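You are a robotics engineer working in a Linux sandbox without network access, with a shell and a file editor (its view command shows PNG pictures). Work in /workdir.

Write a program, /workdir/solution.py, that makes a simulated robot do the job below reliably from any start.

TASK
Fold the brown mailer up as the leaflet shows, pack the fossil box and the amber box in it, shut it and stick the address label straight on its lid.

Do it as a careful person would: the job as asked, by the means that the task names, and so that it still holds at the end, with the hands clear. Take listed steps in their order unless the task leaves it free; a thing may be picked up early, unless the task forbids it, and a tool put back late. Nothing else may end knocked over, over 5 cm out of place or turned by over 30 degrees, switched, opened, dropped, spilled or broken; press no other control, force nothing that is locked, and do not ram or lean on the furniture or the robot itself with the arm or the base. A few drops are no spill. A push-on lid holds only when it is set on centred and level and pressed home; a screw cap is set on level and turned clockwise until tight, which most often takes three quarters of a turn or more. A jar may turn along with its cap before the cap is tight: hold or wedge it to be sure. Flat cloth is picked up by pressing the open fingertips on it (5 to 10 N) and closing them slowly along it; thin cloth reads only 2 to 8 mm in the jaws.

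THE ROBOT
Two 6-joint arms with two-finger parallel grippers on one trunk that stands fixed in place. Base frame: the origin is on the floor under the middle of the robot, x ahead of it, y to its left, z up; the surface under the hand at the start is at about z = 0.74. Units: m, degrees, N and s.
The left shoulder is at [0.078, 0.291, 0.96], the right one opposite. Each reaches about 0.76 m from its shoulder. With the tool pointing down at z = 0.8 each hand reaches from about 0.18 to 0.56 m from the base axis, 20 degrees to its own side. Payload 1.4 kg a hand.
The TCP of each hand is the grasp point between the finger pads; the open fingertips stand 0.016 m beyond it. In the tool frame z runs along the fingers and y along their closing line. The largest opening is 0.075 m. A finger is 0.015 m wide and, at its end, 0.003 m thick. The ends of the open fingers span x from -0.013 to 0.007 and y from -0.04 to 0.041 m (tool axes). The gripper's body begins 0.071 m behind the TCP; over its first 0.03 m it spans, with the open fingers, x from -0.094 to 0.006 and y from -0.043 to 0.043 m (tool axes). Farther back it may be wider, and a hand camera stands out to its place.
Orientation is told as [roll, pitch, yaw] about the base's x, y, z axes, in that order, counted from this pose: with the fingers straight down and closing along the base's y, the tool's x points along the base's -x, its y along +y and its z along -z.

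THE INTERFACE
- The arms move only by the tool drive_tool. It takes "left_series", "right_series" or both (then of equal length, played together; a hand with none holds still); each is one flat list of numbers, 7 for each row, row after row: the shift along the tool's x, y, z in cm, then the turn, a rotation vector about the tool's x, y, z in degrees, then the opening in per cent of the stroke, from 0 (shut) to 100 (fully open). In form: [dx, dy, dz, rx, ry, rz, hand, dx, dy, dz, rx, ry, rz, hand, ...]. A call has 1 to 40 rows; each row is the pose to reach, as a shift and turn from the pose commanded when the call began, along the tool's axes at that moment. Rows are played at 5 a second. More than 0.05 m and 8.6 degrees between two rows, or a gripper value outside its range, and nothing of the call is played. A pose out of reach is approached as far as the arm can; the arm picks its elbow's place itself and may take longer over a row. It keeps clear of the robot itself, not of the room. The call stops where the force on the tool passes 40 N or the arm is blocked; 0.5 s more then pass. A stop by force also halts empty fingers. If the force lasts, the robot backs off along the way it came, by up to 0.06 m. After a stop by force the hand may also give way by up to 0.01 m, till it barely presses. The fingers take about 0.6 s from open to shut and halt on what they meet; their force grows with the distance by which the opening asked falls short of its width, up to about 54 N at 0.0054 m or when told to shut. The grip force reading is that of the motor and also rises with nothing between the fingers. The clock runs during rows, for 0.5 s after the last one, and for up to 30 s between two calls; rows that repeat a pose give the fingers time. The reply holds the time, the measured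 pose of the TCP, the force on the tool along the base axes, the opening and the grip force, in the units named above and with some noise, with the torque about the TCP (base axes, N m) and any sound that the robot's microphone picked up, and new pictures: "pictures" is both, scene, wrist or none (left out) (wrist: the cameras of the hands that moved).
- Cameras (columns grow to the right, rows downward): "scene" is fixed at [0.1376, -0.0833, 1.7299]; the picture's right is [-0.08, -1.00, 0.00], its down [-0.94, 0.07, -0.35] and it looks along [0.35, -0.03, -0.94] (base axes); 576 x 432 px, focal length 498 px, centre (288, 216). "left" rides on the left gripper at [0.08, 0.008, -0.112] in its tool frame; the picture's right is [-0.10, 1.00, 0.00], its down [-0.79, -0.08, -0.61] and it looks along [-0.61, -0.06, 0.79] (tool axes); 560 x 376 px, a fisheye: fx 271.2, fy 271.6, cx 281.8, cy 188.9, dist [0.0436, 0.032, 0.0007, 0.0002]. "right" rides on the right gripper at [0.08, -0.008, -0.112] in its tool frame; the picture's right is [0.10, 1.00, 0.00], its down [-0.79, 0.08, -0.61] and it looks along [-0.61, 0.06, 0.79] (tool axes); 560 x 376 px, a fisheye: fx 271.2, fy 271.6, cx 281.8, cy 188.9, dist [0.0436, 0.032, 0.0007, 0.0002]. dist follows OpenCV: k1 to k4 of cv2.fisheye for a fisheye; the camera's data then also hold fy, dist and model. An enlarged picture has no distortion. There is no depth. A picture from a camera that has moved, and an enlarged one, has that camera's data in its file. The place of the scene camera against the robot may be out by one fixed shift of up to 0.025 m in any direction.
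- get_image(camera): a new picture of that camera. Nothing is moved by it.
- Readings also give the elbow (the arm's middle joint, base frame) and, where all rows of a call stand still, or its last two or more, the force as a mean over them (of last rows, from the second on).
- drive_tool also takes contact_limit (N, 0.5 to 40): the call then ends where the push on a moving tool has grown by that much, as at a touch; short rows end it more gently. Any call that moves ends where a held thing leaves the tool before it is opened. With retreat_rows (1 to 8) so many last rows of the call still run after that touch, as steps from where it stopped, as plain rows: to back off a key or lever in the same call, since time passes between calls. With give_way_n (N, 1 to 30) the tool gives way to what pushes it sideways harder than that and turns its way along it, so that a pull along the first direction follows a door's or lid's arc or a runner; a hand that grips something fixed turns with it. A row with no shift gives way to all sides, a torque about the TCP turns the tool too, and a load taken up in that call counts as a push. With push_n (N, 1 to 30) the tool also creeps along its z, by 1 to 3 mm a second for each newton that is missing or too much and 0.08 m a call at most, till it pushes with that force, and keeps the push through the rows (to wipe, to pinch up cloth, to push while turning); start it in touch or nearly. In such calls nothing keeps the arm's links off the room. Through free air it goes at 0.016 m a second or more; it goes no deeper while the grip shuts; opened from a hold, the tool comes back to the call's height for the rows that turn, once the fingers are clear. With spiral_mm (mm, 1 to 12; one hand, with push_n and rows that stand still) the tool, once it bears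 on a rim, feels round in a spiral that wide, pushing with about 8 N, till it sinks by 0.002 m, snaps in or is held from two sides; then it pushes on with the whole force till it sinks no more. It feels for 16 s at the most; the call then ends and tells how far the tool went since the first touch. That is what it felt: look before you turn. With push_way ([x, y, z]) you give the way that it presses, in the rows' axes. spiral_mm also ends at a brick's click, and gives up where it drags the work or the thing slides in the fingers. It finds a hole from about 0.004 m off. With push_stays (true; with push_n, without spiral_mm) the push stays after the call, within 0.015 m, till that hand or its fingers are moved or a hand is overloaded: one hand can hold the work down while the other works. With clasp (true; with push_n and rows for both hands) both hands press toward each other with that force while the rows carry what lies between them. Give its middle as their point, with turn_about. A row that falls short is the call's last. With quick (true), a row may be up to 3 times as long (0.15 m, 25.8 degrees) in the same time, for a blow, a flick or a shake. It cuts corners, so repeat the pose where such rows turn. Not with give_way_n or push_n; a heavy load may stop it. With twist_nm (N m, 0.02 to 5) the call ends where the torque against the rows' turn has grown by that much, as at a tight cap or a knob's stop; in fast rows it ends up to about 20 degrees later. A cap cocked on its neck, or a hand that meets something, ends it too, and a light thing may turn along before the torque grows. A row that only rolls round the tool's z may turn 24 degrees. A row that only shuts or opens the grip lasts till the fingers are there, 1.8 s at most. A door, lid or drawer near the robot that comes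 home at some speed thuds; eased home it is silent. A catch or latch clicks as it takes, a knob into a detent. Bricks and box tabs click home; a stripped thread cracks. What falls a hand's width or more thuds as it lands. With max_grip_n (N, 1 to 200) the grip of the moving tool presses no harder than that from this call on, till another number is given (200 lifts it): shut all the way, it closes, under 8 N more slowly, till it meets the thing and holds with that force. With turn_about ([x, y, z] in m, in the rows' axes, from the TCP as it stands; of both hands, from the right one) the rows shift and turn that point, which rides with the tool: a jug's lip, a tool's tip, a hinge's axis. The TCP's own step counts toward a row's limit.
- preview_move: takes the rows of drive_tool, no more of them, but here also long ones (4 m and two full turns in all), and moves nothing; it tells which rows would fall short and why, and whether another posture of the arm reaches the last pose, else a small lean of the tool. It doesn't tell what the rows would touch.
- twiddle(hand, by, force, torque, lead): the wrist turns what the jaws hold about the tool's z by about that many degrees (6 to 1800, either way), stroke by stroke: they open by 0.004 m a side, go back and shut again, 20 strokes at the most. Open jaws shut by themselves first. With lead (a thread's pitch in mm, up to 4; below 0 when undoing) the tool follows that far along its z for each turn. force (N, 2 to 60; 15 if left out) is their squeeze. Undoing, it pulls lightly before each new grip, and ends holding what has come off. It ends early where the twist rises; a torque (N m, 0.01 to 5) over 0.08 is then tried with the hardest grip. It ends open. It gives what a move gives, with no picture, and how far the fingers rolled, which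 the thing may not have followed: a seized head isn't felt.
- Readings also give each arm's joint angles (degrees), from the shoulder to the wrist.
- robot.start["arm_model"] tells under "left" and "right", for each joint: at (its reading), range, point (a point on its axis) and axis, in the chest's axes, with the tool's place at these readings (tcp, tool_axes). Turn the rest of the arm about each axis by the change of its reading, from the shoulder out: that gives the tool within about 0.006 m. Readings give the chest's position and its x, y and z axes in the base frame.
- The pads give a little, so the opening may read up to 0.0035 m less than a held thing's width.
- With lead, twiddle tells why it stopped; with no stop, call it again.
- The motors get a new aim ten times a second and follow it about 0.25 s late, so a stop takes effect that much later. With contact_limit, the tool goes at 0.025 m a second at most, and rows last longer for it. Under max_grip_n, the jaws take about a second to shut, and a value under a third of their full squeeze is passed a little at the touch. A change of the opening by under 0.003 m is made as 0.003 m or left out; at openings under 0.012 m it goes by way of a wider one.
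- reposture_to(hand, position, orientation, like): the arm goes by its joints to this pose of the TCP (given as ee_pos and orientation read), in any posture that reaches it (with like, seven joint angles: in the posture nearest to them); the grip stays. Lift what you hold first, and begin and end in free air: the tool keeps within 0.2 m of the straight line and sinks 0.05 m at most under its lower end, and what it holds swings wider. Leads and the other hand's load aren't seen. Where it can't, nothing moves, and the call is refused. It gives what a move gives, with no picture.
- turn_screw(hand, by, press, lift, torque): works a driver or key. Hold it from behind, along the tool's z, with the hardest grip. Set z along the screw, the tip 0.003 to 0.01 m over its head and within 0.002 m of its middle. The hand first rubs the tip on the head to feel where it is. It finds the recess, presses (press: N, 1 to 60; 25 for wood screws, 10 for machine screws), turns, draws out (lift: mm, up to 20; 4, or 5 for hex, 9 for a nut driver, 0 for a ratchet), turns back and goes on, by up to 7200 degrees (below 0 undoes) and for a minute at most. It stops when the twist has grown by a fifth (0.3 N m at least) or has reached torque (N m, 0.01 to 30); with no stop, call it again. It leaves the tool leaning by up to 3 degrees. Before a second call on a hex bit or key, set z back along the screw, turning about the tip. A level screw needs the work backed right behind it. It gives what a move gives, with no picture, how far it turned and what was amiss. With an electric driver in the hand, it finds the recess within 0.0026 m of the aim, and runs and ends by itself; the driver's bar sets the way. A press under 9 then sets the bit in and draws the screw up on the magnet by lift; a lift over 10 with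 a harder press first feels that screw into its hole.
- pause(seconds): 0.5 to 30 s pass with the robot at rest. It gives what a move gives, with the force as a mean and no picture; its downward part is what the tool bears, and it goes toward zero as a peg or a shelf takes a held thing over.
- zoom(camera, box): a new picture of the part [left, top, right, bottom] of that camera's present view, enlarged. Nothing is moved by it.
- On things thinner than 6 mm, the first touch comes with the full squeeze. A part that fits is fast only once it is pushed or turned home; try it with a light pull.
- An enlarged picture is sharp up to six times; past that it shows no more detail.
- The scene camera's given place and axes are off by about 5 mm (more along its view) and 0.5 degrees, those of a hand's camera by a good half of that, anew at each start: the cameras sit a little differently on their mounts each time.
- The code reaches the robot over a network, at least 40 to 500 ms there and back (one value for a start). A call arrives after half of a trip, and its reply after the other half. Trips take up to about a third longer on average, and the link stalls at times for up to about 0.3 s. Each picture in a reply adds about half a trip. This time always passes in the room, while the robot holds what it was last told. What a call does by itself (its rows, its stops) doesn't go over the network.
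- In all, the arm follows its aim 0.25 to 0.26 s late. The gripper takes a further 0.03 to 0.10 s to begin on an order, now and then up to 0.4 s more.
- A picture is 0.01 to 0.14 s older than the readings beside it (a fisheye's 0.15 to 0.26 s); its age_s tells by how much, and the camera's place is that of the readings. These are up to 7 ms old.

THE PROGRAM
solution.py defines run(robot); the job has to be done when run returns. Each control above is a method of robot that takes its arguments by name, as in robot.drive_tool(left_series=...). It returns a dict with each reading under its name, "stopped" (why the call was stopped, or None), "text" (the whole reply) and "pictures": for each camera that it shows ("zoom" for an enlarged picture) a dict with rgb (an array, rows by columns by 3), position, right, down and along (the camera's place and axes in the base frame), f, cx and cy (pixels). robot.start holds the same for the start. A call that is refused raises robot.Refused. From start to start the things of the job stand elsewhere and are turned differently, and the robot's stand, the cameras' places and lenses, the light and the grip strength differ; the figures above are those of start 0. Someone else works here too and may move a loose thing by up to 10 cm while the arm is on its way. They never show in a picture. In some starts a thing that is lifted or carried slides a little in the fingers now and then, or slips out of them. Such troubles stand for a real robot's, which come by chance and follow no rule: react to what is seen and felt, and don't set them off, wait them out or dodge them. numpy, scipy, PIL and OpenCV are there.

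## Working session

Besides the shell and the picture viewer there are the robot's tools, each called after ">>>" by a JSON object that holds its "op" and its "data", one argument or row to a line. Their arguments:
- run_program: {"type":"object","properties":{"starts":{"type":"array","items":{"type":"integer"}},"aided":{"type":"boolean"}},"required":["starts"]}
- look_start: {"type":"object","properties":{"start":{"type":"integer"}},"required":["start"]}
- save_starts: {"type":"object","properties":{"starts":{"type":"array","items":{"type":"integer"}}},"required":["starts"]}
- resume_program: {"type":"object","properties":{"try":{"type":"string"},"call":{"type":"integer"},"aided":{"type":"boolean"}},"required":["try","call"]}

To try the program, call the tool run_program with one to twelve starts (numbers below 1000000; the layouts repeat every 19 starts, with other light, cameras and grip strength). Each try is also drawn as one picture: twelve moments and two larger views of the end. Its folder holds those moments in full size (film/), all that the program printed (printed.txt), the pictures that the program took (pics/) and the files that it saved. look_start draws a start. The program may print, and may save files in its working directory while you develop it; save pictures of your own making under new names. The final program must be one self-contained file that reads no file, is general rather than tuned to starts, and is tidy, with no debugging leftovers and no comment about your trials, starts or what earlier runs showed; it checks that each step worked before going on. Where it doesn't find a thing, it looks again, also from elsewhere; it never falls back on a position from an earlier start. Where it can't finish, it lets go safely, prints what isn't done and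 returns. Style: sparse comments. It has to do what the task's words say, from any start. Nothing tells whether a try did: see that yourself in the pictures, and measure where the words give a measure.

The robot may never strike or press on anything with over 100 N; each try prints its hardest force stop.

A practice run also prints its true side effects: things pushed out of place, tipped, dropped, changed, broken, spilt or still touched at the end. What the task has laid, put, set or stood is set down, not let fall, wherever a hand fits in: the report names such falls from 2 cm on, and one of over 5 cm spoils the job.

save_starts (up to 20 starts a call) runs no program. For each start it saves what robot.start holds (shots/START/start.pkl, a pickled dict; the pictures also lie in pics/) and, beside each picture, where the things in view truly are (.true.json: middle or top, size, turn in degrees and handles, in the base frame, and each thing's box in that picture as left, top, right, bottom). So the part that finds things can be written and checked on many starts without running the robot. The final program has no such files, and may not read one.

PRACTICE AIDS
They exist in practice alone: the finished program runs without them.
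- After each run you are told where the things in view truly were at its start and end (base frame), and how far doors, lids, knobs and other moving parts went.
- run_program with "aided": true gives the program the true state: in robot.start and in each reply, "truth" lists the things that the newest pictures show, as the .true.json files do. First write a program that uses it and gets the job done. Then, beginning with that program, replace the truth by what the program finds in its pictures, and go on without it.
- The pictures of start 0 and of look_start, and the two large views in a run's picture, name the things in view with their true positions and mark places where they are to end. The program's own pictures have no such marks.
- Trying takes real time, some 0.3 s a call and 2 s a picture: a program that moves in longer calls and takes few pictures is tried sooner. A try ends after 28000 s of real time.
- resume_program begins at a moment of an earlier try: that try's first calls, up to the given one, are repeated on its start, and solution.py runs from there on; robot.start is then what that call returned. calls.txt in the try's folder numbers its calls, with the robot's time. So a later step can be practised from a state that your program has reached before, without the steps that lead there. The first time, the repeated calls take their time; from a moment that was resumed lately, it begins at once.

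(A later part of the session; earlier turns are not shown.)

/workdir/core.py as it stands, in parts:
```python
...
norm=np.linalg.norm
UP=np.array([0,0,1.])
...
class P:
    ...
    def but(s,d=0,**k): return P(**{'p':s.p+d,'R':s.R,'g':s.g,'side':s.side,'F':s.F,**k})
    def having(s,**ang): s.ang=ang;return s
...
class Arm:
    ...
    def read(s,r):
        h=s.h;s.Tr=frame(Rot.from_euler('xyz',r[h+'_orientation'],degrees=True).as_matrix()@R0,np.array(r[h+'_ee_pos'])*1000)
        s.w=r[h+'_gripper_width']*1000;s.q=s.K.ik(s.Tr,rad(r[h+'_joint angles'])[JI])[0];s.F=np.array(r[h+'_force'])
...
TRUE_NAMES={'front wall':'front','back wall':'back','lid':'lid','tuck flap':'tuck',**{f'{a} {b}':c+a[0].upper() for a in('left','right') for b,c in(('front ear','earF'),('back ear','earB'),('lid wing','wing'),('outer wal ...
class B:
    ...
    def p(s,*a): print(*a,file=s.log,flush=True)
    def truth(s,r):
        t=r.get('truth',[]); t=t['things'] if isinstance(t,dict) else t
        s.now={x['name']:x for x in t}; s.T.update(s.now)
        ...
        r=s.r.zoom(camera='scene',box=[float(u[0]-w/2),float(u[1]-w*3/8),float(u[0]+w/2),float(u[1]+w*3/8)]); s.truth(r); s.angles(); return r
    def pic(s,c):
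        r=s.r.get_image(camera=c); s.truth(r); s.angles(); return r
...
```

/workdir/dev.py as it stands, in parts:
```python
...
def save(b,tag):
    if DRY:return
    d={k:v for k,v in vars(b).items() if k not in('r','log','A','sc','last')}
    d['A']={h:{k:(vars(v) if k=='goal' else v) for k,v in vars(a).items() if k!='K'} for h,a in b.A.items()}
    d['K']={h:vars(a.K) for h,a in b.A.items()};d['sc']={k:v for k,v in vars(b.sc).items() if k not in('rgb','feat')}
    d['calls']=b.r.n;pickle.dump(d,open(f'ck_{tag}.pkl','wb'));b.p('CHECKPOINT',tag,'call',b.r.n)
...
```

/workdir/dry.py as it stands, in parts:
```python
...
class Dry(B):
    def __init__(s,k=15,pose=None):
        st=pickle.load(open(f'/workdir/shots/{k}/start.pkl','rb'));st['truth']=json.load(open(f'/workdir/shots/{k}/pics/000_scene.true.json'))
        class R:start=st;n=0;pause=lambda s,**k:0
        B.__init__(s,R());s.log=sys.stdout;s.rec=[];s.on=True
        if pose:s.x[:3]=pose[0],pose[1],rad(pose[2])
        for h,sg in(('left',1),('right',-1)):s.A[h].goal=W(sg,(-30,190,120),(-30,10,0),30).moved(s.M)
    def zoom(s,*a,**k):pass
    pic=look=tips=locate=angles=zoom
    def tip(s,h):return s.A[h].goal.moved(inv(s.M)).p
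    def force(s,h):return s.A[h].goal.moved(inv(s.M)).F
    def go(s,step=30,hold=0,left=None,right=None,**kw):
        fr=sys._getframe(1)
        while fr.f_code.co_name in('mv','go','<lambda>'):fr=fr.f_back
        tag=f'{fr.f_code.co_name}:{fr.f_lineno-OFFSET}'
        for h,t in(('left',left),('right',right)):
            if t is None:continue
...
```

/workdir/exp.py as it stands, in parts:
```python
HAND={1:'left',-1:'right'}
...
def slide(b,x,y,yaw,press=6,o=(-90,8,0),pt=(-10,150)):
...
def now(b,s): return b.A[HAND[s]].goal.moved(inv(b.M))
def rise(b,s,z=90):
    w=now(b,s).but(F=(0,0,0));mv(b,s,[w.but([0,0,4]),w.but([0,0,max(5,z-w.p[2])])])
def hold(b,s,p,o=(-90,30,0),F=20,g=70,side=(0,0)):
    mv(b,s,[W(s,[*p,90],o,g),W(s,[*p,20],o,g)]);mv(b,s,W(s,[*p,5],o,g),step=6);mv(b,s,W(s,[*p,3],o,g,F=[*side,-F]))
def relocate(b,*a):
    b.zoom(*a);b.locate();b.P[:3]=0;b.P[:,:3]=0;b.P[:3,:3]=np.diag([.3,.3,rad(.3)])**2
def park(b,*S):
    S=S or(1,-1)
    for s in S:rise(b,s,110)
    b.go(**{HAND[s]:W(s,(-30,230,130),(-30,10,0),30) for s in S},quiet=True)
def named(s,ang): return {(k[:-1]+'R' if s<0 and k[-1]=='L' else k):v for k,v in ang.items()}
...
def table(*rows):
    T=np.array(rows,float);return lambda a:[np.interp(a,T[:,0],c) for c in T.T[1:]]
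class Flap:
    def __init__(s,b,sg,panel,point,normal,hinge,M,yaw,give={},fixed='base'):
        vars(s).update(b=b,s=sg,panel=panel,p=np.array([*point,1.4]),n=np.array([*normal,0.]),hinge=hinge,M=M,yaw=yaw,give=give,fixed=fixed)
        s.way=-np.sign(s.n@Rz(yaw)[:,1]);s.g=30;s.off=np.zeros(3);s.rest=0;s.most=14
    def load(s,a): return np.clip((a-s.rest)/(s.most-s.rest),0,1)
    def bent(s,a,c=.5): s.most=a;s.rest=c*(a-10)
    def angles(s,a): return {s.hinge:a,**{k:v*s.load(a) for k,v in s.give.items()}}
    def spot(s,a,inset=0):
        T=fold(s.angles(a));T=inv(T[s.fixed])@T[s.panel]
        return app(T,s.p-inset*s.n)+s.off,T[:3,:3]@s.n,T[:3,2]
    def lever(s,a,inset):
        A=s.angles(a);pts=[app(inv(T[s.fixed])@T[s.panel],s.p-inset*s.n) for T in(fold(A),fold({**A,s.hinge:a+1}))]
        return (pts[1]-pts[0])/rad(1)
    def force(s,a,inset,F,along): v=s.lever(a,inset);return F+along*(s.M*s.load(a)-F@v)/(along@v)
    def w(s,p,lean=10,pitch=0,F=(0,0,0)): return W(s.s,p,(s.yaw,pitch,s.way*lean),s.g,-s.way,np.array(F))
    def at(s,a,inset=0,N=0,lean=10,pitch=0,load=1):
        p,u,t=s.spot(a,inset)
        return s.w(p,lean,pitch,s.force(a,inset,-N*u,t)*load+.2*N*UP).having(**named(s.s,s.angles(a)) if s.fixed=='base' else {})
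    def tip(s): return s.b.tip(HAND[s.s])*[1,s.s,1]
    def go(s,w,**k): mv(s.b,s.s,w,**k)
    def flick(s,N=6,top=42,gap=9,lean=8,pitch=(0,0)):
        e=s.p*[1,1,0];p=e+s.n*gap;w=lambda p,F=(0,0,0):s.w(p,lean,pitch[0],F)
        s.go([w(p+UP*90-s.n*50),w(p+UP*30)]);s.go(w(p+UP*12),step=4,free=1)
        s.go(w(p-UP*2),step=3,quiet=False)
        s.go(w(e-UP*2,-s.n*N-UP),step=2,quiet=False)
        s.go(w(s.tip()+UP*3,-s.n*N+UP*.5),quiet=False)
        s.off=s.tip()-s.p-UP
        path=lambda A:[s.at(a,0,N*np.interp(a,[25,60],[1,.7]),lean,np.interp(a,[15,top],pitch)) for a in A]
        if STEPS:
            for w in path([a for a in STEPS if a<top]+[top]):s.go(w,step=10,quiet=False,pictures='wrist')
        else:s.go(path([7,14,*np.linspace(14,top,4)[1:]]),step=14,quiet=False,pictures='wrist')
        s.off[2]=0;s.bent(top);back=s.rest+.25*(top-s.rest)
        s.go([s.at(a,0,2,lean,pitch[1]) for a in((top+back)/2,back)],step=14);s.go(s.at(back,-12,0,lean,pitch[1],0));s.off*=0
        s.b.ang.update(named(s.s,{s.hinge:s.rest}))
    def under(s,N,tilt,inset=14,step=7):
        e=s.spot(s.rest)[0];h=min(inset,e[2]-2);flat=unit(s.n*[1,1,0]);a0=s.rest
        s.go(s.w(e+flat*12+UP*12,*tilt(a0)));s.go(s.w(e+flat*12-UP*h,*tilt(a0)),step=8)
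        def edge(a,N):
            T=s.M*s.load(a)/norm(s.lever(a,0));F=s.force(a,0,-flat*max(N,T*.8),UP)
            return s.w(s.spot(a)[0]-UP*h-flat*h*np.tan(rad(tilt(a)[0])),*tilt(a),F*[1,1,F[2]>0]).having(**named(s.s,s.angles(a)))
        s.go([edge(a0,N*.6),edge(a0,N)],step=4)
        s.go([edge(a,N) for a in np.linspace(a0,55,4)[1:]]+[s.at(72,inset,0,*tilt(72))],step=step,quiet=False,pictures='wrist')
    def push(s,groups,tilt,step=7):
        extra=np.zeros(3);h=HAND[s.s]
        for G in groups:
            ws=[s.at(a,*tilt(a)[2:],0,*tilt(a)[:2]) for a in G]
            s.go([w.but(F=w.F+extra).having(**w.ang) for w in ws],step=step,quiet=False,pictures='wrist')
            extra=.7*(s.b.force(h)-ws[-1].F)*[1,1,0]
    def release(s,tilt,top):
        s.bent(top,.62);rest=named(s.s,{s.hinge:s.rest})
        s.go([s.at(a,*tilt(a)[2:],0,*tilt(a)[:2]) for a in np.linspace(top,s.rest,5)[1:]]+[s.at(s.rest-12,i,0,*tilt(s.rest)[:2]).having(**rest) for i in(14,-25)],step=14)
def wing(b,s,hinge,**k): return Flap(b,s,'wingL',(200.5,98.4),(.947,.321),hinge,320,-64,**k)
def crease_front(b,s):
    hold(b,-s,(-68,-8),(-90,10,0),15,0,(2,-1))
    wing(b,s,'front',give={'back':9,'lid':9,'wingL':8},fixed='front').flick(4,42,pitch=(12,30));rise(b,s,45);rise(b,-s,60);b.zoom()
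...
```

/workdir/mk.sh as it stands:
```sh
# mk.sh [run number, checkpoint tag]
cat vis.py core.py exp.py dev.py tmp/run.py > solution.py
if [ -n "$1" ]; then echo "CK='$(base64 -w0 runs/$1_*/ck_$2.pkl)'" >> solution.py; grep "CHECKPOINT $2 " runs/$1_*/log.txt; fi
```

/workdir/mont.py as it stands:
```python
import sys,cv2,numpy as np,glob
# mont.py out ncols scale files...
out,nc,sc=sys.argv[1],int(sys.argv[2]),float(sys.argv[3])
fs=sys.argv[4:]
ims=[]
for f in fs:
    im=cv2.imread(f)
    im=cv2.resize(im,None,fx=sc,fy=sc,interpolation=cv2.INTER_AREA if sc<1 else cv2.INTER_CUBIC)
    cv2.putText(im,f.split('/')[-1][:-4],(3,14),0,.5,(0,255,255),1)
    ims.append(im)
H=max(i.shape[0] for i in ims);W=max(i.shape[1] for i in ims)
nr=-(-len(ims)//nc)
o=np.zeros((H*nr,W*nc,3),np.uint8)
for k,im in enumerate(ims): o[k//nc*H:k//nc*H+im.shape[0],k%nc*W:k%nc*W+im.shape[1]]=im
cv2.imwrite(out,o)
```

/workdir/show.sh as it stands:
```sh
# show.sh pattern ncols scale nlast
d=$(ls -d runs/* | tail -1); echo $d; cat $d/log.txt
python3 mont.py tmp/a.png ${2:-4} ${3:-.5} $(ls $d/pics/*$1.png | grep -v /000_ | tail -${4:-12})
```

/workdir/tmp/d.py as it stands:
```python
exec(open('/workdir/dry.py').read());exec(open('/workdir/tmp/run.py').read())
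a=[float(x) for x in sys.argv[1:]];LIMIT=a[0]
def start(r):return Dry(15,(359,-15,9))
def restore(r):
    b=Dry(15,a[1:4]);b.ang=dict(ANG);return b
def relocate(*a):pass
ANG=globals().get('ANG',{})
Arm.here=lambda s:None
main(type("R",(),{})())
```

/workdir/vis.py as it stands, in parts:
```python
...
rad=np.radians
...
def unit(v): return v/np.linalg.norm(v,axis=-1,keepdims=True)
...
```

```bash
cd /workdir; cat > tmp/run.py <<'E'
def main(robot):
    b=restore(robot);robot.n=37;b.ang={};s=-1;h=HAND[s]
    hold(b,-s,(-68,-8),(-90,10,0),15,0,(2,-1))
    f=wing(b,s,'front',give={'back':9,'lid':9,'wingL':8},fixed='front')
    def show(tag):
        r=b.r.zoom(camera=h,box=[200,130,360,250]);b.truth(r);t=b.now.get('brown mailer right lid wing',{})
        b.p(tag,'tip',f.tip(),'F',b.force(h),'wing z',t.get('handles',t.get('centre')),{TRUE_NAMES[k[13:]]:x['now'] for k,x in b.now.items() if abs(x.get('now',0))>.25})
    for mode in (0,1,0,1):
        e=f.p*[1,1,0];p=e+f.n*9;w=lambda p,F=(0,0,0):f.w(p,8,12,F);N=4;f.off*=0
        f.go([w(p+UP*90-f.n*50),w(p+UP*30)]);f.go(w(p+UP*12),step=4,free=1)
        f.go(w(p-UP*2),step=3);show('land')
        if mode==0:f.go(w(e-UP*2,-f.n*N-UP),step=2)
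        else:f.go([w(e-UP*2,-f.n*2),w(e-UP*2,-f.n*2-UP*3),w(e-UP*2,-f.n*N-UP*2)],step=2)
        show('push')
        f.go(w(f.tip()+UP*3,-f.n*N+UP*.5));show('lift')
        f.off=f.tip()-f.p-UP
        f.go([f.at(a,0,N,8,12) for a in(2,5)],step=14);show('up')
        f.go([f.at(a,0,2,8,12) for a in(2,0)],step=14);f.go(f.at(0,-12,0,8,12,0))
E
bash mk.sh 033 a
```

```text
CHECKPOINT a call 37
```

>>> {"op": "resume_program", "data": {
  "try": "runs/033_start15",
  "call": 37,
  "aided": true
}}

```text
start 15: the program ran to its end; ended at 119 s after 51 calls; force stops 0; side effects: swap box front is still touched; picture: runs/040_start15/film.png
truly, at the start (base frame, m): brown mailer middle [0.359, -0.015, 0.741], turned -81.0 degrees; fossil box middle [0.484, 0.263, 0.753], turned -87.0 degrees; brown mailer inside top [0.363, -0.015, 0.743], turned -81.0 degrees; amber box middle [0.388, 0.258, 0.753], turned -87.0 degrees; address label middle [0.444, -0.408, 0.815], turned -64.0 degrees; brown mailer right front ear middle [0.295, -0.133, 0.741], turned to -0.0 degrees (shut 90.0, open 0.0); brown mailer left inner wall middle [0.33, 0.163, 0.741], turned to 0.0 degrees (shut 90.0, open 0.0); brown mailer right outer wall middle [0.378, -0.129, 0.741], turned to -0.0 degrees (shut 90.0, open 0.0); brown mailer left wall top middle [0.335, 0.131, 0.741], turned to 0.0 degrees (shut 90.0, open 0.0); brown mailer right wall top middle [0.383, -0.162, 0.741], turned to 0.0 degrees (shut 90.0, open 0.0); brown mailer left outer wall middle [0.341, 0.099, 0.741], turned to -0.0 degrees (shut 90.0, open 0.0); brown mailer front wall middle [0.277, -0.028, 0.741], turned to 0.0 degrees (shut 90.0, open 0.0); brown mailer right inner wall middle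 [0.388, -0.194, 0.741], turned to 0.0 degrees (shut 90.0, open 0.0); swap tray middle [0.436, 0.26, 0.746], turned -87.0 degrees; brown mailer left back ear middle [0.423, 0.103, 0.741], turned to 0.0 degrees (shut 90.0, open 0.0); brown mailer right back ear middle [0.457, -0.107, 0.741], turned to 0.0 degrees (shut 90.0, open 0.0)
truly, at the end (base frame, m): brown mailer middle [0.333, -0.029, 0.742], turned -93.0 degrees; fossil box middle [0.484, 0.263, 0.753], turned -87.0 degrees; brown mailer inside top [0.337, -0.03, 0.743], turned -93.0 degrees; amber box middle [0.388, 0.258, 0.753], turned -87.0 degrees; address label middle [0.444, -0.408, 0.815], turned -64.0 degrees; brown mailer front wall middle [0.249, -0.026, 0.741], turned to -0.0 degrees (shut 90.0, open 0.0); brown mailer right lid wing middle [0.494, -0.133, 0.743], turned to 1.4 degrees (shut 90.0, open 0.0); brown mailer lid middle [0.498, -0.037, 0.742], turned to 0.7 degrees (shut 90.0, open 0.0); brown mailer left front ear middle [0.255, 0.08, 0.742], turned to 0.0 degrees (shut 90.0, open 0.0); brown mailer right front ear middle [0.246, -0.132, 0.742], turned to 0.0 degrees (shut 90.0, open 0.0); brown mailer tuck flap middle [0.576, -0.04, 0.743], turned to 0.5 degrees (shut 90.0, open 0.0); brown mailer right back ear middle [0.41, -0.139, 0.742], turned to 0.0 degrees (shut 90.0, open 0.0); brown mailer left outer wall middle [0.338, 0.086, 0.742], turned to 0.9 degrees (shut 90.0, open 0.0); brown mailer right outer wall middle [0.327, -0.145, 0.742], turned to 0.9 degrees (shut 90.0, open 0.0); brown mailer back wall middle [0.416, -0.033, 0.742], turned to 0.0 degrees (shut 90.0, open 0.0); brown mailer left wall top middle [0.339, 0.119, 0.742], turned to -0.1 degrees (shut 90.0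, open 0.0)
truly, parts that move: brown mailer right front ear turns from 90 (shut) to 0 (open) degrees: -0 at the start, -0 to -0 on the way, 0 at the end; brown mailer left inner wall turns from 90 (shut) to 0 (open) degrees: 0 at the start, 0 to 0.1 on the way, 0.1 at the end; brown mailer right outer wall turns from 90 (shut) to 0 (open) degrees: -0 at the start, -0 to 0.9 on the way, 0.9 at the end; brown mailer left wall top turns from 90 (shut) to 0 (open) degrees: 0 at the start, -0.1 to 0 on the way, -0.1 at the end; brown mailer right wall top turns from 90 (shut) to 0 (open) degrees: 0 at the start, -0.2 to 0 on the way, -0.2 at the end; brown mailer left outer wall turns from 90 (shut) to 0 (open) degrees: -0 at the start, -0 to 0.9 on the way, 0.9 at the end; brown mailer front wall turns from 90 (shut) to 0 (open) degrees: 0 at the start, 0 to 4.9 on the way, -0 at the end; brown mailer right inner wall turns from 90 (shut) to 0 (open) degrees: 0 at the start, 0 to 0.2 on the way, 0.2 at the end
```

```bash
cd /workdir; bash show.sh zoom 4 .5 8 | cut -c1-170
```

```text
runs/040_start15
land tip [206.1 102.4   0.2] F [ 0.5  0.3 -0.9] wing z [[0.504, -0.154, 0.742]] {}
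push tip [203.9  98.4   1.7] F [-4.   1.4 -2. ] wing z [[0.504, -0.154, 0.741]] {}
lift tip [201.8  97.6   0.5] F [-3.8  1.   1.8] wing z [[0.504, -0.154, 0.742]] {}
up tip [200.6  99.2  36.3] F [-4.1  1.6  0.6] wing z [[0.501, -0.153, 0.772]] {'front': 3.6, 'wingR': 3.7, 'lid': 3.4, 'outerL': 0.6, 'outerR': 0.6, 'back': 4.6}
land tip [207.5 101.7   0.5] F [ 0.3  0.2 -0.9] wing z [[0.504, -0.154, 0.742]] {'wingR': 1.1, 'tuck': 0.5, 'outerL': 0.5, 'outerR': 0.5, 'back': -0.4}
push tip [203.9  98.5   1.4] F [-4.   1.4 -2.9] wing z [[0.504, -0.154, 0.742]] {'wingR': 1.0, 'tuck': 0.5, 'outerL': 0.5, 'outerR': 0.5, 'back': -0.3}
lift tip [202.2  97.8   6.5] F [-3.4  1.3 -0.3] wing z [[0.504, -0.154, 0.748]] {'front': 0.9, 'wingR': 1.0, 'tuck': 0.5, 'outerL': 0.5, 'outerR': 0.5, 'back': 0.8}
up tip [199.3 100.   43.5] F [-3.8  1.7  0.1] wing z [[0.5, -0.153, 0.78]] {'front': 4.9, 'wingR': 4.2, 'lid': 3.8, 'tuck': 0.5, 'outerL': 0.9, 'outerR': 0.9, 'back': 5.3
land tip [208.6 100.3   0.2] F [ 0.2 -0.1 -0.7] wing z [[0.504, -0.154, 0.743]] {'wingR': 1.3, 'lid': 0.4, 'tuck': 0.5, 'outerL': 0.9, 'outerR': 0.9}
push tip [204.5  97.1   1.7] F [-4.   1.2 -1.9] wing z [[0.504, -0.154, 0.743]] {'wingR': 1.2, 'lid': 0.4, 'tuck': 0.5, 'outerL': 0.9, 'outerR': 0.9}
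lift tip [203.5  97.    6.2] F [-3.6  1.3 -0.1] wing z [[0.504, -0.154, 0.748]] {'front': 0.8, 'wingR': 1.2, 'lid': 0.4, 'tuck': 0.5, 'outerL': 0.9, 'outerR': 0.9, 'back'
up tip [199.8  97.8  43.4] F [-3.7  1.5  0. ] wing z [[0.5, -0.153, 0.78]] {'front': 4.9, 'wingR': 3.9, 'lid': 4.0, 'tuck': 0.5, 'outerL': 0.9, 'outerR': 0.9, 'back': 5.5
land tip [206.7 102.    0.3] F [ 0.4  0.2 -0.9] wing z [[0.504, -0.154, 0.743]] {'wingR': 1.3, 'lid': 0.4, 'tuck': 0.5, 'outerL': 0.9, 'outerR': 0.9}
push tip [203.2  98.6   1.1] F [-3.9  1.5 -2.8] wing z [[0.504, -0.154, 0.743]] {'wingR': 1.2, 'lid': 0.3, 'tuck': 0.5, 'outerL': 0.9, 'outerR': 0.9}
lift tip [202.1  97.8   1.5] F [-3.8  1.1  1.3] wing z [[0.504, -0.154, 0.744]] {'wingR': 1.2, 'lid': 0.3, 'tuck': 0.5, 'outerL': 0.9, 'outerR': 0.9}
up tip [200.   99.5  38.8] F [-3.9  1.7  0.1] wing z [[0.501, -0.153, 0.776]] {'front': 4.5, 'wingR': 3.8, 'lid': 3.4, 'tuck': 0.5, 'outerL': 0.9, 'outerR': 0.9, 'back': 
```

View /workdir/tmp/a.png

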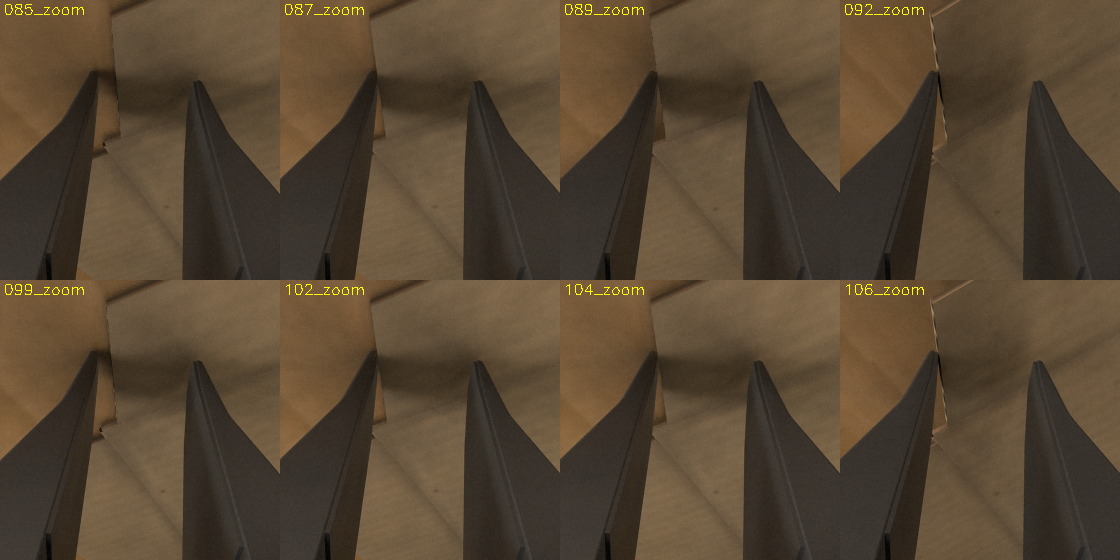

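```bash
cd /workdir
python3 - <<'E'
s=open('exp.py').read()
s=s.replace("give={},fixed='base'):","give={},fixed='base',pre={}):").replace("give=give,fixed=fixed)","give=give,fixed=fixed,pre=pre)")
s=s.replace("return {s.hinge:a,**{k:v*s.load(a) for k,v in s.give.items()}}","return {s.hinge:a,**{k:s.pre.get(k,0)+v*s.load(a) for k,v in s.give.items()}}")
s=s.replace("def bent(s,a,c=.5)","def bent(s,a,c=.43)")
s=s.replace("s.go(w(e-UP*2,-s.n*N-UP),step=2,quiet=False)","s.go([w(e-UP*2,-s.n*2),w(e-UP*2,-s.n*2-UP*3),w(e-UP*2,-s.n*N-UP*2)],step=2,quiet=False)")
i=s.index('    def under(');j=s.index('    def push(')
s=s[:i]+'''    def edge(s,a,N,tilt,h):
        flat=unit(s.n*[1,1,0]);T=s.M*s.load(a)/norm(s.lever(a,0));F=s.force(a,0,-flat*max(N,T*.8),UP);lean,pitch=tilt(a)[:2]
        w=s.w(s.spot(a)[0]-UP*h-flat*(h*np.tan(rad(lean))-(s.g==0)*(3+.3*h)),lean,pitch,F*[1,1,F[2]>0])
        return w.having(**named(s.s,s.angles(a))) if s.fixed=='base' else w
    def under(s,N,tilt,top,h=14,step=7):
        e=s.spot(s.rest)[0];h=min(h,e[2]-2);flat=unit(s.n*[1,1,0]);a0=s.rest
        s.go(s.w(e+flat*12+UP*12,*tilt(a0)[:2]));s.go(s.w(e+flat*12-UP*h,*tilt(a0)[:2]),step=8)
        s.go([s.edge(a0,N*.6,tilt,h),s.edge(a0,N,tilt,h)],step=4)
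        s.go([s.edge(a,N,tilt,h) for a in np.linspace(a0,top,6)[1:]],step=step,quiet=False,pictures='wrist')
'''+s[j:]
i=s.index('def crease_front(')
s=s[:i]+'''def crease_back(b,s):
    hold(b,-s,(0,-5),(-90,30,0),15,30,(3,-1))
    f=wing(b,s,'back',give={'lid':13,'wingL':10});f.flick(4,55,pitch=(12,35));rise(b,-s,50);b.zoom()
def crease_front(b,s):
    hold(b,-s,(-68,-8),(-90,10,0),15,0,(2,-1))
    f=wing(b,s,'front',give={'back':22,'lid':8,'wingL':5},fixed='front',pre={'back':20});f.yaw=-75;tilt=table((0,12,20),(45,12,35))
    f.under(1.2,tilt,45,step=14);b.r.pause(seconds=5);b.zoom();f.bent(45,.55)
    f.go([f.edge(a,.5,tilt,14) for a in(36,28,20)],step=14);f.go(now(b,s).but(f.n*20,F=(0,0,0)));rise(b,-s,80);b.ang['front']=18;b.zoom()
def raise_back(b,s):
    hold(b,-s,(-10,177),(0,0,0),22,50)
    f=wing(b,s,'back',give={'lid':13,'wingL':10});f.bent(57);f.yaw=-85;f.g=0
    tilt=table((20,18,25,14),(55,18,43,14),(85,15,45,14),(100,15,45,42),(135,0,40,42))
    f.under(1.5,tilt,65,step=14);f.give={'lid':9,'wingL':5}
    f.push([(80,88),(100,112),(124,134)],tilt,step=10);b.r.pause(seconds=30);b.pic(HAND[s]);f.release(tilt,135)
def raise_front(b,s):
    hold(b,-s,(8,35),(-90,40,0),20,70,(-3,0))
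    f=Flap(b,s,'front',(-112.6,40),(-1,0),'front',320,-90);f.bent(45,.55);tilt=table((50,25,40,16),(90,5,40,16))
    f.go(f.w(f.p+[-10,0,90],15,35));f.under(3,tilt,60)
    f.push([(80,88)],tilt)
'''
open('exp.py','w').write(s)
E
cat > tmp/run.py <<'E'
def main(robot):
    b=restore(robot);robot.n=37;b.ang={};s=-1
    slide(b,345,-25,-20);park(b);relocate(b);save(b,'a')
    crease_back(b,s);save(b,'b');crease_front(b,s);save(b,'c');raise_back(b,s);park(b);relocate(b);save(b,'d')
E
python3 tmp/d.py 4 332 -29 -3 | grep -v "{'out z': ..}"; bash mk.sh 033 a
```

```text
under:87 r [ 203.  -102.3   37.5] {'fing-wingR': 4}
under:88 r [188.8 -97.4  37.5] {'fing-wingR': 1}
under:88 r [194.  -99.3  38. ] {'fing-wingR': 1}
under:89 r [ 95.8 -99.  127.3] {'fing-wingR': 0}
push:94 r [ 46.1 -92.  128.6] {'fing-wingR': 0}
push:94 r [  6.5 -84.9  96.5] {'fing-wingR': 0}
push:94 r [-25.6 -84.9  71.8] {'fing-wingR': 0}
release:98 r [ 124.6 -106.4  156.3] {'fing-wingR': 0}
rise:34 l [-10. 177. 110.] {'body-wingL': 0, 'out z': 74}
CHECKPOINT a call 37
```

>>> {"op": "resume_program", "data": {
  "try": "runs/033_start15",
  "call": 37,
  "aided": true
}}

```text
start 15: the program ran to its end; ended at 198 s after 54 calls; force stops 0; side effects: none; picture: runs/041_start15/film.png
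truly, at the start (base frame, m): brown mailer middle [0.359, -0.015, 0.741], turned -81.0 degrees; fossil box middle [0.484, 0.263, 0.753], turned -87.0 degrees; brown mailer inside top [0.363, -0.015, 0.743], turned -81.0 degrees; amber box middle [0.388, 0.258, 0.753], turned -87.0 degrees; address label middle [0.444, -0.408, 0.815], turned -64.0 degrees; brown mailer right front ear middle [0.295, -0.133, 0.741], turned to -0.0 degrees (shut 90.0, open 0.0); brown mailer left inner wall middle [0.33, 0.163, 0.741], turned to 0.0 degrees (shut 90.0, open 0.0); brown mailer right outer wall middle [0.378, -0.129, 0.741], turned to -0.0 degrees (shut 90.0, open 0.0); brown mailer left wall top middle [0.335, 0.131, 0.741], turned to 0.0 degrees (shut 90.0, open 0.0); brown mailer right wall top middle [0.383, -0.162, 0.741], turned to 0.0 degrees (shut 90.0, open 0.0); brown mailer left outer wall middle [0.341, 0.099, 0.741], turned to -0.0 degrees (shut 90.0, open 0.0); brown mailer front wall middle [0.277, -0.028, 0.741], turned to 0.0 degrees (shut 90.0, open 0.0); brown mailer right inner wall middle [0.388, -0.194, 0.741], turned to 0.0 degrees (shut 90.0, open 0.0); swap tray middle [0.436, 0.26, 0.746], turned -87.0 degrees; brown mailer left back ear middle [0.423, 0.103, 0.741], turned to 0.0 degrees (shut 90.0, open 0.0); brown mailer right back ear middle [0.457, -0.107, 0.741], turned to 0.0 degrees (shut 90.0, open 0.0)
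truly, at the end (base frame, m): brown mailer middle [0.352, -0.026, 0.742], turned -107.0 degrees; fossil box middle [0.484, 0.263, 0.753], turned -87.0 degrees; brown mailer inside top [0.356, -0.028, 0.743], turned -107.0 degrees; amber box middle [0.388, 0.258, 0.753], turned -87.0 degrees; address label middle [0.444, -0.408, 0.815], turned -64.0 degrees; brown mailer right inner wall middle [0.298, -0.199, 0.742], turned to 0.1 degrees (shut 90.0, open 0.0); brown mailer left inner wall middle [0.406, 0.146, 0.742], turned to 0.1 degrees (shut 90.0, open 0.0); swap tray middle [0.436, 0.26, 0.746], turned -87.0 degrees; brown mailer right wall top middle [0.308, -0.168, 0.742], turned to -0.1 degrees (shut 90.0, open 0.0); brown mailer left wall top middle [0.397, 0.115, 0.742], turned to -0.1 degrees (shut 90.0, open 0.0); brown mailer right outer wall middle [0.318, -0.137, 0.742], turned to 0.0 degrees (shut 90.0, open 0.0); brown mailer left outer wall middle [0.387, 0.084, 0.742], turned to 0.0 degrees (shut 90.0, open 0.0); brown mailer right front ear middle [0.242, -0.103, 0.742], turned to 0.0 degrees (shut 90.0, open 0.0); brown mailer left front ear middle [0.306, 0.1, 0.742], turned to 0.0 degrees (shut 90.0, open 0.0); brown mailer right back ear middle [0.399, -0.152, 0.743], turned to 0.0 degrees (shut 90.0, open 0.0); brown mailer left back ear middle [0.462, 0.05, 0.743], turned to 0.0 degrees (shut 90.0, open 0.0)
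truly, parts that move: brown mailer right front ear turns from 90 (shut) to 0 (open) degrees: -0 at the start, -0 to -0 on the way, 0 at the end; brown mailer left inner wall turns from 90 (shut) to 0 (open) degrees: 0 at the start, 0 to 0.2 on the way, 0.1 at the end; brown mailer right outer wall turns from 90 (shut) to 0 (open) degrees: -0 at the start, -0 to -0 on the way, 0 at the end; brown mailer left wall top turns from 90 (shut) to 0 (open) degrees: 0 at the start, -0.1 to 0 on the way, -0.1 at the end; brown mailer right wall top turns from 90 (shut) to 0 (open) degrees: 0 at the start, -0.2 to 0 on the way, -0.1 at the end; brown mailer left outer wall turns from 90 (shut) to 0 (open) degrees: -0 at the start, -0 to -0 on the way, 0 at the end; brown mailer front wall turns from 90 (shut) to 0 (open) degrees: 0 at the start, 0 to 0 on the way, 0 at the end; brown mailer right inner wall turns from 90 (shut) to 0 (open) degrees: 0 at the start, 0 to 0.2 on the way, 0.1 at the end
```

```bash
cd /workdir; bash show.sh zoom 3 .6 6 | cut -c1-170
```

```text
runs/041_start15
   t 71.2 [0.352, -0.026, 0.742] -17.0 0 
CHECKPOINT a call 48
 r t 85.6 want [ 209.  -101.3   -2. ] err [ 0.2 -1.7  1.4] rot [-0.   0.1  0.1] F [ 0.1  0.3 -0.6] w 30.4
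 r t 87.9 want [200.5 -98.4  -2. ] err [1.6 0.  2. ] rot [ 0.3 -0.3 -0.3] F [-3.8  1.4 -2.7] w 30.7
 r t 89.1 want [202.1 -98.4   3. ] err [-0.2 -0.1  3.6] rot [-0.1  0.1 -0.1] F [-3.5  1.5 -0.9] w 30.7
 r t 93.2 want [118.2 -98.2 136.6] err [-28.9   2.2 -10.2] rot [0.  5.9 1.3] F [ 0.2 -0.9  1.2] w 30.4
   t 93.2 [0.352, -0.026, 0.741] -17.0 0 back=4
   t 100.0 [0.352, -0.026, 0.742] -17.0 0 back=4
CHECKPOINT b call 61
 r t 116.3 want [ 12.9 -97.4 209.7] err [5.8 2.8 1.2] rot [ 1.  -1.4 -0.2] F [-2.1 -0.4  1.7] w 30.2
   t 116.3 [0.352, -0.026, 0.742] -17.0 0 back=4
   t 116.3 [0.352, -0.026, 0.742] -17.0 0 back=4
   t 130.3 [0.352, -0.026, 0.742] -17.0 0 back=4
CHECKPOINT c call 74
 r t 148.0 want [ 95.8 -99.  127.3] err [-9.9  4.7  5.3] rot [1.6 1.6 0.6] F [-0.1 -0.1  0.8] w 0.0
   t 148.0 [0.352, -0.026, 0.742] -17.0 0 back=4
 r t 149.9 want [ 46.1 -92.  128.6] err [-20.1  -1.4  -3. ] rot [-0.1  4.   0.7] F [ 0.4 -0.8  0.7] w 0.0
   t 149.9 [0.352, -0.026, 0.742] -17.0 0 
 r t 152.1 want [  6.5 -84.9  96.5] err [-9.7 -7.8 -7.8] rot [-1.6  1.9  0.1] F [ 0.3 -0.2  0.4] w 0.0
   t 152.1 [0.352, -0.026, 0.742] -17.0 0 
 r t 153.8 want [-25.6 -84.9  71.8] err [-7.  -9.2 -6.7] rot [-2.1  1.2 -0.5] F [ 0.8  1.2 -2.1] w 0.0
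   t 153.8 [0.352, -0.026, 0.742] -17.0 0 
   t 153.8 [0.352, -0.026, 0.742] -17.0 0 
   t 197.8 [0.352, -0.026, 0.742] -17.0 0 
CHECKPOINT d call 91
```

```bash
cd /workdir
python3 - <<'E'
s=open('exp.py').read()
i=s.index('    def flick(');j=s.index('    def push(')
s=s[:i]+'''    def flick(s,N,top,pitch=12,gap=9,lean=8):
        e=s.p*[1,1,0];p=e+s.n*gap;w=lambda p,F=(0,0,0):s.w(p,lean,pitch,F)
        s.go([w(p+UP*90-s.n*50),w(p+UP*30)]);s.go(w(p+UP*12),step=4,free=1);s.go(w(p-UP*2),step=3)
        s.go([w(e-UP*2,-s.n*2),w(e-UP*2,-s.n*2-UP*3),w(e-UP*2,-s.n*N-UP*2)],step=2,quiet=False)
        s.off=(s.tip()-s.p)*[1,1,0]
        s.go([s.at(0,0,N,lean,pitch).but(UP*2)]+[s.at(a,0,N,lean,pitch) for a in(7,14,top)],step=24,quiet=False,pictures='wrist')
        s.bent(top);back=s.rest+.2*(top-s.rest)
        s.go([s.at(back,0,2,lean,pitch),s.at(back,-14,0,lean,pitch,0)],step=14);s.off*=0;s.measure()
    def measure(s):
        s.b.measure();s.rest=s.b.ang.get(next(iter(named(s.s,{s.hinge:0}))),0);s.most=max(14,s.rest/.45+10)
    def height(s): return s.spot(s.rest)[0][2]-1.4
    def edge(s,a,N,tilt,h):
        flat=unit(s.n*[1,1,0]);lean,pitch=tilt(a)[:2];v=s.lever(a,0)
        up=rad(np.clip(lean-18*(s.g==0)+14,0,90-np.degrees(np.arctan2(-v@flat,v[2]))));d=UP*np.sin(up)-flat*np.cos(up)
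        F=d*max(N,s.M*s.load(a)/(d@v))
        w=s.w(s.spot(a)[0]-UP*h-flat*(h*np.tan(rad(lean))-(s.g==0)*(3+.3*h)),lean,pitch,F)
        return w.having(**named(s.s,s.angles(a))) if s.fixed=='base' else w
    def under(s,N,tilt,top,h=14,step=7):
        e=s.spot(s.rest)[0];h0=min(h,e[2]-1);flat=unit(s.n*[1,1,0]);a0=s.rest
        s.go(s.w(e+flat*12+UP*12,*tilt(a0)[:2]));s.go(s.w(e+flat*12-UP*h0,*tilt(a0)[:2]),step=6)
        s.go([s.edge(a0,N*.6,tilt,h0),s.edge(a0,N,tilt,h0)],step=4)
        s.go([s.edge(a,N,tilt,np.interp(a,[a0,top],[h0,h])) for a in a0+(top-a0)*np.array([.08,.2,.4,.6,.8,1])],step=step,quiet=False,pictures='wrist')
    def let_down(s,tilt,top,c=.45):
        s.bent(top,c);s.go([s.edge(a,.3,tilt,14) for a in np.linspace(top,s.rest,4)[1:]],step=14);s.go(now(s.b,s.s).but(s.n*16,F=(0,0,0)))
        s.b.ang.update(named(s.s,{s.hinge:s.rest}))
'''+s[j:]
i=s.index('def crease_back(');j=s.index('def raise_back(')
s=s[:i]+'''def crease_back(b,s):
    hold(b,-s,(0,-5),(-90,30,0),15,30,(3,-1))
    f=wing(b,s,'back',give={'lid':13,'wingL':10});tilt=table((0,18,15),(50,15,35))
    for _ in range(3):
        if f.height()<8:f.flick(4,32)
    f.under(1.5,tilt,58,step=14);f.let_down(tilt,58);rise(b,-s,50);f.measure()
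def crease_front(b,s):
    hold(b,-s,(-68,-8),(-90,10,0),15,0,(2,-1))
    f=wing(b,s,'front',give={'back':22,'lid':8,'wingL':5},fixed='front',pre=dict(b.ang));f.yaw=-75;tilt=table((0,12,20),(45,12,35))
    f.under(1,tilt,45,step=14);b.r.pause(seconds=5);b.zoom();f.let_down(tilt,45,.55);rise(b,-s,80);b.measure()
'''+s[j:]
s=s.replace("f.bent(57);f.yaw=-85","f.measure();f.yaw=-85")
open('exp.py','w').write(s)
c=open('core.py').read()
c=c.replace("    def pic(s,c):","    def measure(s):\n        s.zoom((30,0,30),280);s.ang.update({TRUE_NAMES[k[13:]]:x['now'] for k,x in s.now.items() if k[13:] in TRUE_NAMES and 'now' in x})\n    def pic(s,c):")
open('core.py','w').write(c)
d=open('dry.py').read()
d=d.replace("pic=look=tips=locate=angles=zoom","pic=look=tips=locate=angles=measure=zoom")
open('dry.py','w').write(d)
E
cat > tmp/run.py <<'E'
def main(robot):
    b=restore(robot);b.ang={};s=-1
    crease_back(b,s);save(b,'b');crease_front(b,s);save(b,'c');raise_back(b,s);park(b);relocate(b);save(b,'d')
E
python3 tmp/d.py 1 352 -26 -17 | grep -v "{'out z': ..}"; bash mk.sh 041 a
```

```text
under:87 r [192.1 -97.   22.8] {'fing-wingR': 0}
under:88 r [106.3 -96.8 121.5] {'fing-wingR': 0}
let_down:90 r [186.2 -97.1  41.3] {'fing-wingR': 0}
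under:87 r [187.4 -97.4  41.3] {'fing-wingR': 0}
under:88 r [ 95.8 -99.  127.3] {'fing-wingR': 0}
push:96 r [ 46.1 -92.  128.6] {'fing-wingR': 0}
push:96 r [  6.5 -84.9  96.5] {'fing-wingR': 0}
push:96 r [-25.6 -84.9  71.8] {'fing-wingR': 0}
release:100 r [ 124.6 -106.4  156.3] {'fing-wingR': 0}
rise:34 l [-10. 177. 110.] {'body-wingL': 0, 'out z': 74}
CHECKPOINT a call 48
```

>>> {"op": "resume_program", "data": {
  "try": "runs/041_start15",
  "call": 48,
  "aided": true
}}

```text
start 15: the program ran to its end; ended at 208 s after 49 calls; force stops 0; side effects: none; picture: runs/042_start15/film.png
truly, at the start (base frame, m): brown mailer middle [0.359, -0.015, 0.741], turned -81.0 degrees; fossil box middle [0.484, 0.263, 0.753], turned -87.0 degrees; brown mailer inside top [0.363, -0.015, 0.743], turned -81.0 degrees; amber box middle [0.388, 0.258, 0.753], turned -87.0 degrees; address label middle [0.444, -0.408, 0.815], turned -64.0 degrees; brown mailer right front ear middle [0.295, -0.133, 0.741], turned to -0.0 degrees (shut 90.0, open 0.0); brown mailer left inner wall middle [0.33, 0.163, 0.741], turned to 0.0 degrees (shut 90.0, open 0.0); brown mailer right outer wall middle [0.378, -0.129, 0.741], turned to -0.0 degrees (shut 90.0, open 0.0); brown mailer left wall top middle [0.335, 0.131, 0.741], turned to 0.0 degrees (shut 90.0, open 0.0); brown mailer right wall top middle [0.383, -0.162, 0.741], turned to 0.0 degrees (shut 90.0, open 0.0); brown mailer left outer wall middle [0.341, 0.099, 0.741], turned to -0.0 degrees (shut 90.0, open 0.0); brown mailer front wall middle [0.277, -0.028, 0.741], turned to 0.0 degrees (shut 90.0, open 0.0); brown mailer right inner wall middle [0.388, -0.194, 0.741], turned to 0.0 degrees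 (shut 90.0, open 0.0); swap tray middle [0.436, 0.26, 0.746], turned -87.0 degrees; brown mailer left back ear middle [0.423, 0.103, 0.741], turned to 0.0 degrees (shut 90.0, open 0.0); brown mailer right back ear middle [0.457, -0.107, 0.741], turned to 0.0 degrees (shut 90.0, open 0.0)
truly, at the end (base frame, m): brown mailer middle [0.35, -0.026, 0.742], turned -108.0 degrees; fossil box middle [0.484, 0.263, 0.753], turned -87.0 degrees; brown mailer inside top [0.354, -0.027, 0.743], turned -108.0 degrees; amber box middle [0.388, 0.258, 0.753], turned -87.0 degrees; address label middle [0.444, -0.408, 0.815], turned -64.0 degrees; brown mailer right inner wall middle [0.294, -0.197, 0.742], turned to 0.1 degrees (shut 90.0, open 0.0); brown mailer left inner wall middle [0.406, 0.146, 0.741], turned to 0.1 degrees (shut 90.0, open 0.0); swap tray middle [0.436, 0.26, 0.746], turned -87.0 degrees; brown mailer right wall top middle [0.304, -0.167, 0.742], turned to -0.1 degrees (shut 90.0, open 0.0); brown mailer right lid wing middle [0.39, -0.14, 0.852], turned to 1.5 degrees (shut 90.0, open 0.0); brown mailer left wall top middle [0.396, 0.116, 0.742], turned to -0.1 degrees (shut 90.0, open 0.0); brown mailer left lid wing middle [0.45, 0.043, 0.852], turned to 0.0 degrees (shut 90.0, open 0.0); brown mailer right outer wall middle [0.314, -0.135, 0.742], turned to 0.0 degrees (shut 90.0, open 0.0); brown mailer right back ear middle [0.374, -0.145, 0.769], turned to -1.3 degrees (shut 90.0, open 0.0); brown mailer left outer wall middle [0.386, 0.084, 0.742], turned to 0.0 degrees (shut 90.0, open 0.0); brown mailer left front ear middle [0.305, 0.1, 0.748], turned to 0.0 degrees (shut 90.0, open 0.0)
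truly, parts that move: brown mailer right front ear turns from 90 (shut) to 0 (open) degrees: -0 at the start, -0 to -0 on the way, 0 at the end; brown mailer left inner wall turns from 90 (shut) to 0 (open) degrees: 0 at the start, 0 to 0.2 on the way, 0.1 at the end; brown mailer right outer wall turns from 90 (shut) to 0 (open) degrees: -0 at the start, -0 to 2.6 on the way, 0 at the end; brown mailer left wall top turns from 90 (shut) to 0 (open) degrees: 0 at the start, -0.1 to 0 on the way, -0.1 at the end; brown mailer right wall top turns from 90 (shut) to 0 (open) degrees: 0 at the start, -0.2 to 0 on the way, -0.1 at the end; brown mailer left outer wall turns from 90 (shut) to 0 (open) degrees: -0 at the start, -0 to 2.6 on the way, 0 at the end; brown mailer front wall turns from 90 (shut) to 0 (open) degrees: 0 at the start, 0 to 36.6 on the way, 13.7 at the end; brown mailer right inner wall turns from 90 (shut) to 0 (open) degrees: 0 at the start, 0 to 0.2 on the way, 0.1 at the end
```

```bash
cd /workdir; bash show.sh zoom 3 .6 6 | cut -c1-170
```

```text
runs/042_start15
 r t 87.9 want [200.5 -98.4  -2. ] err [2.5 0.9 2. ] rot [ 0.4 -0.1 -0.2] F [-3.9  1.3 -2.5] w 30.7
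 r t 90.5 want [165.5 -97.1  97.5] err [-0.2  0.8  2.5] rot [ 0.4 -0.   0.1] F [-4.2  1.7 -1.1] w 30.7
   t 90.5 [0.352, -0.026, 0.741] -17.0 0 back=32 lid=14 wingR=10
   t 92.8 [0.352, -0.026, 0.741] -17.0 0 back=10 wingR=1
 r t 101.8 want [106.3 -96.8 121.5] err [8.7 2.7 7.3] rot [ 0.7 -1.8 -0.1] F [-2.6  1.1 -0.9] w 30.6
   t 101.8 [0.352, -0.026, 0.741] -17.0 0 back=59 lid=11 wingR=8
   t 109.3 [0.352, -0.026, 0.742] -17.0 0 back=21 wingR=1
CHECKPOINT b call 66
 r t 125.9 want [  9.7 -97.4 209.5] err [8.  1.6 3.2] rot [ 0.9 -2.2 -0.1] F [-2.4  0.6 -0.1] w 30.7
   t 125.9 [0.342, -0.023, 0.774] -17.0 37 back=55 front=37 outerL=2 lid=6 wingR=6 outerR=2
   t 125.9 [0.342, -0.023, 0.774] -17.0 37 back=55 front=37 outerL=2 lid=6 wingR=6 outerR=2
   t 140.1 [0.354, -0.027, 0.76] -18.0 20 back=21 front=14 wingR=1
CHECKPOINT c call 79
   t 149.5 [0.35, -0.026, 0.742] -18.0 0 back=21 wingR=1
 r t 158.4 want [ 95.8 -99.  127.3] err [-2.6  5.7  5.6] rot [1.3 0.4 0.6] F [-1.6 -0.2 -0.6] w 0.0
   t 158.4 [0.35, -0.026, 0.742] -18.0 0 back=68 lid=8 wingR=6
 r t 160.3 want [ 46.1 -92.  128.6] err [-8.6  1.4  2. ] rot [0.6 1.7 0.4] F [-1.1  0.1 -1.2] w 0.0
   t 160.3 [0.35, -0.026, 0.742] -18.0 0 lid=8 wingR=6
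 r t 162.4 want [  6.5 -84.9  96.5] err [-4.1 -0.4  1.1] rot [0.1 0.5 0.4] F [-0.9  1.2 -3.2] w 0.0
   t 162.4 [0.35, -0.026, 0.742] -18.0 0 lid=6 wingR=5
 r t 164.1 want [-25.6 -84.9  71.8] err [1.7 2.2 3.6] rot [ 0.7 -0.3  0. ] F [-0.3  2.2 -5.1] w 0.0
   t 164.1 [0.35, -0.026, 0.742] -18.0 0 lid=7 wingR=6
   t 164.1 [0.35, -0.026, 0.742] -18.0 0 earBL=-2 lid=7 earBR=-2 wingR=6
   t 208.0 [0.35, -0.026, 0.742] -18.0 0 earBR=-1 wingR=2
CHECKPOINT d call 97
```

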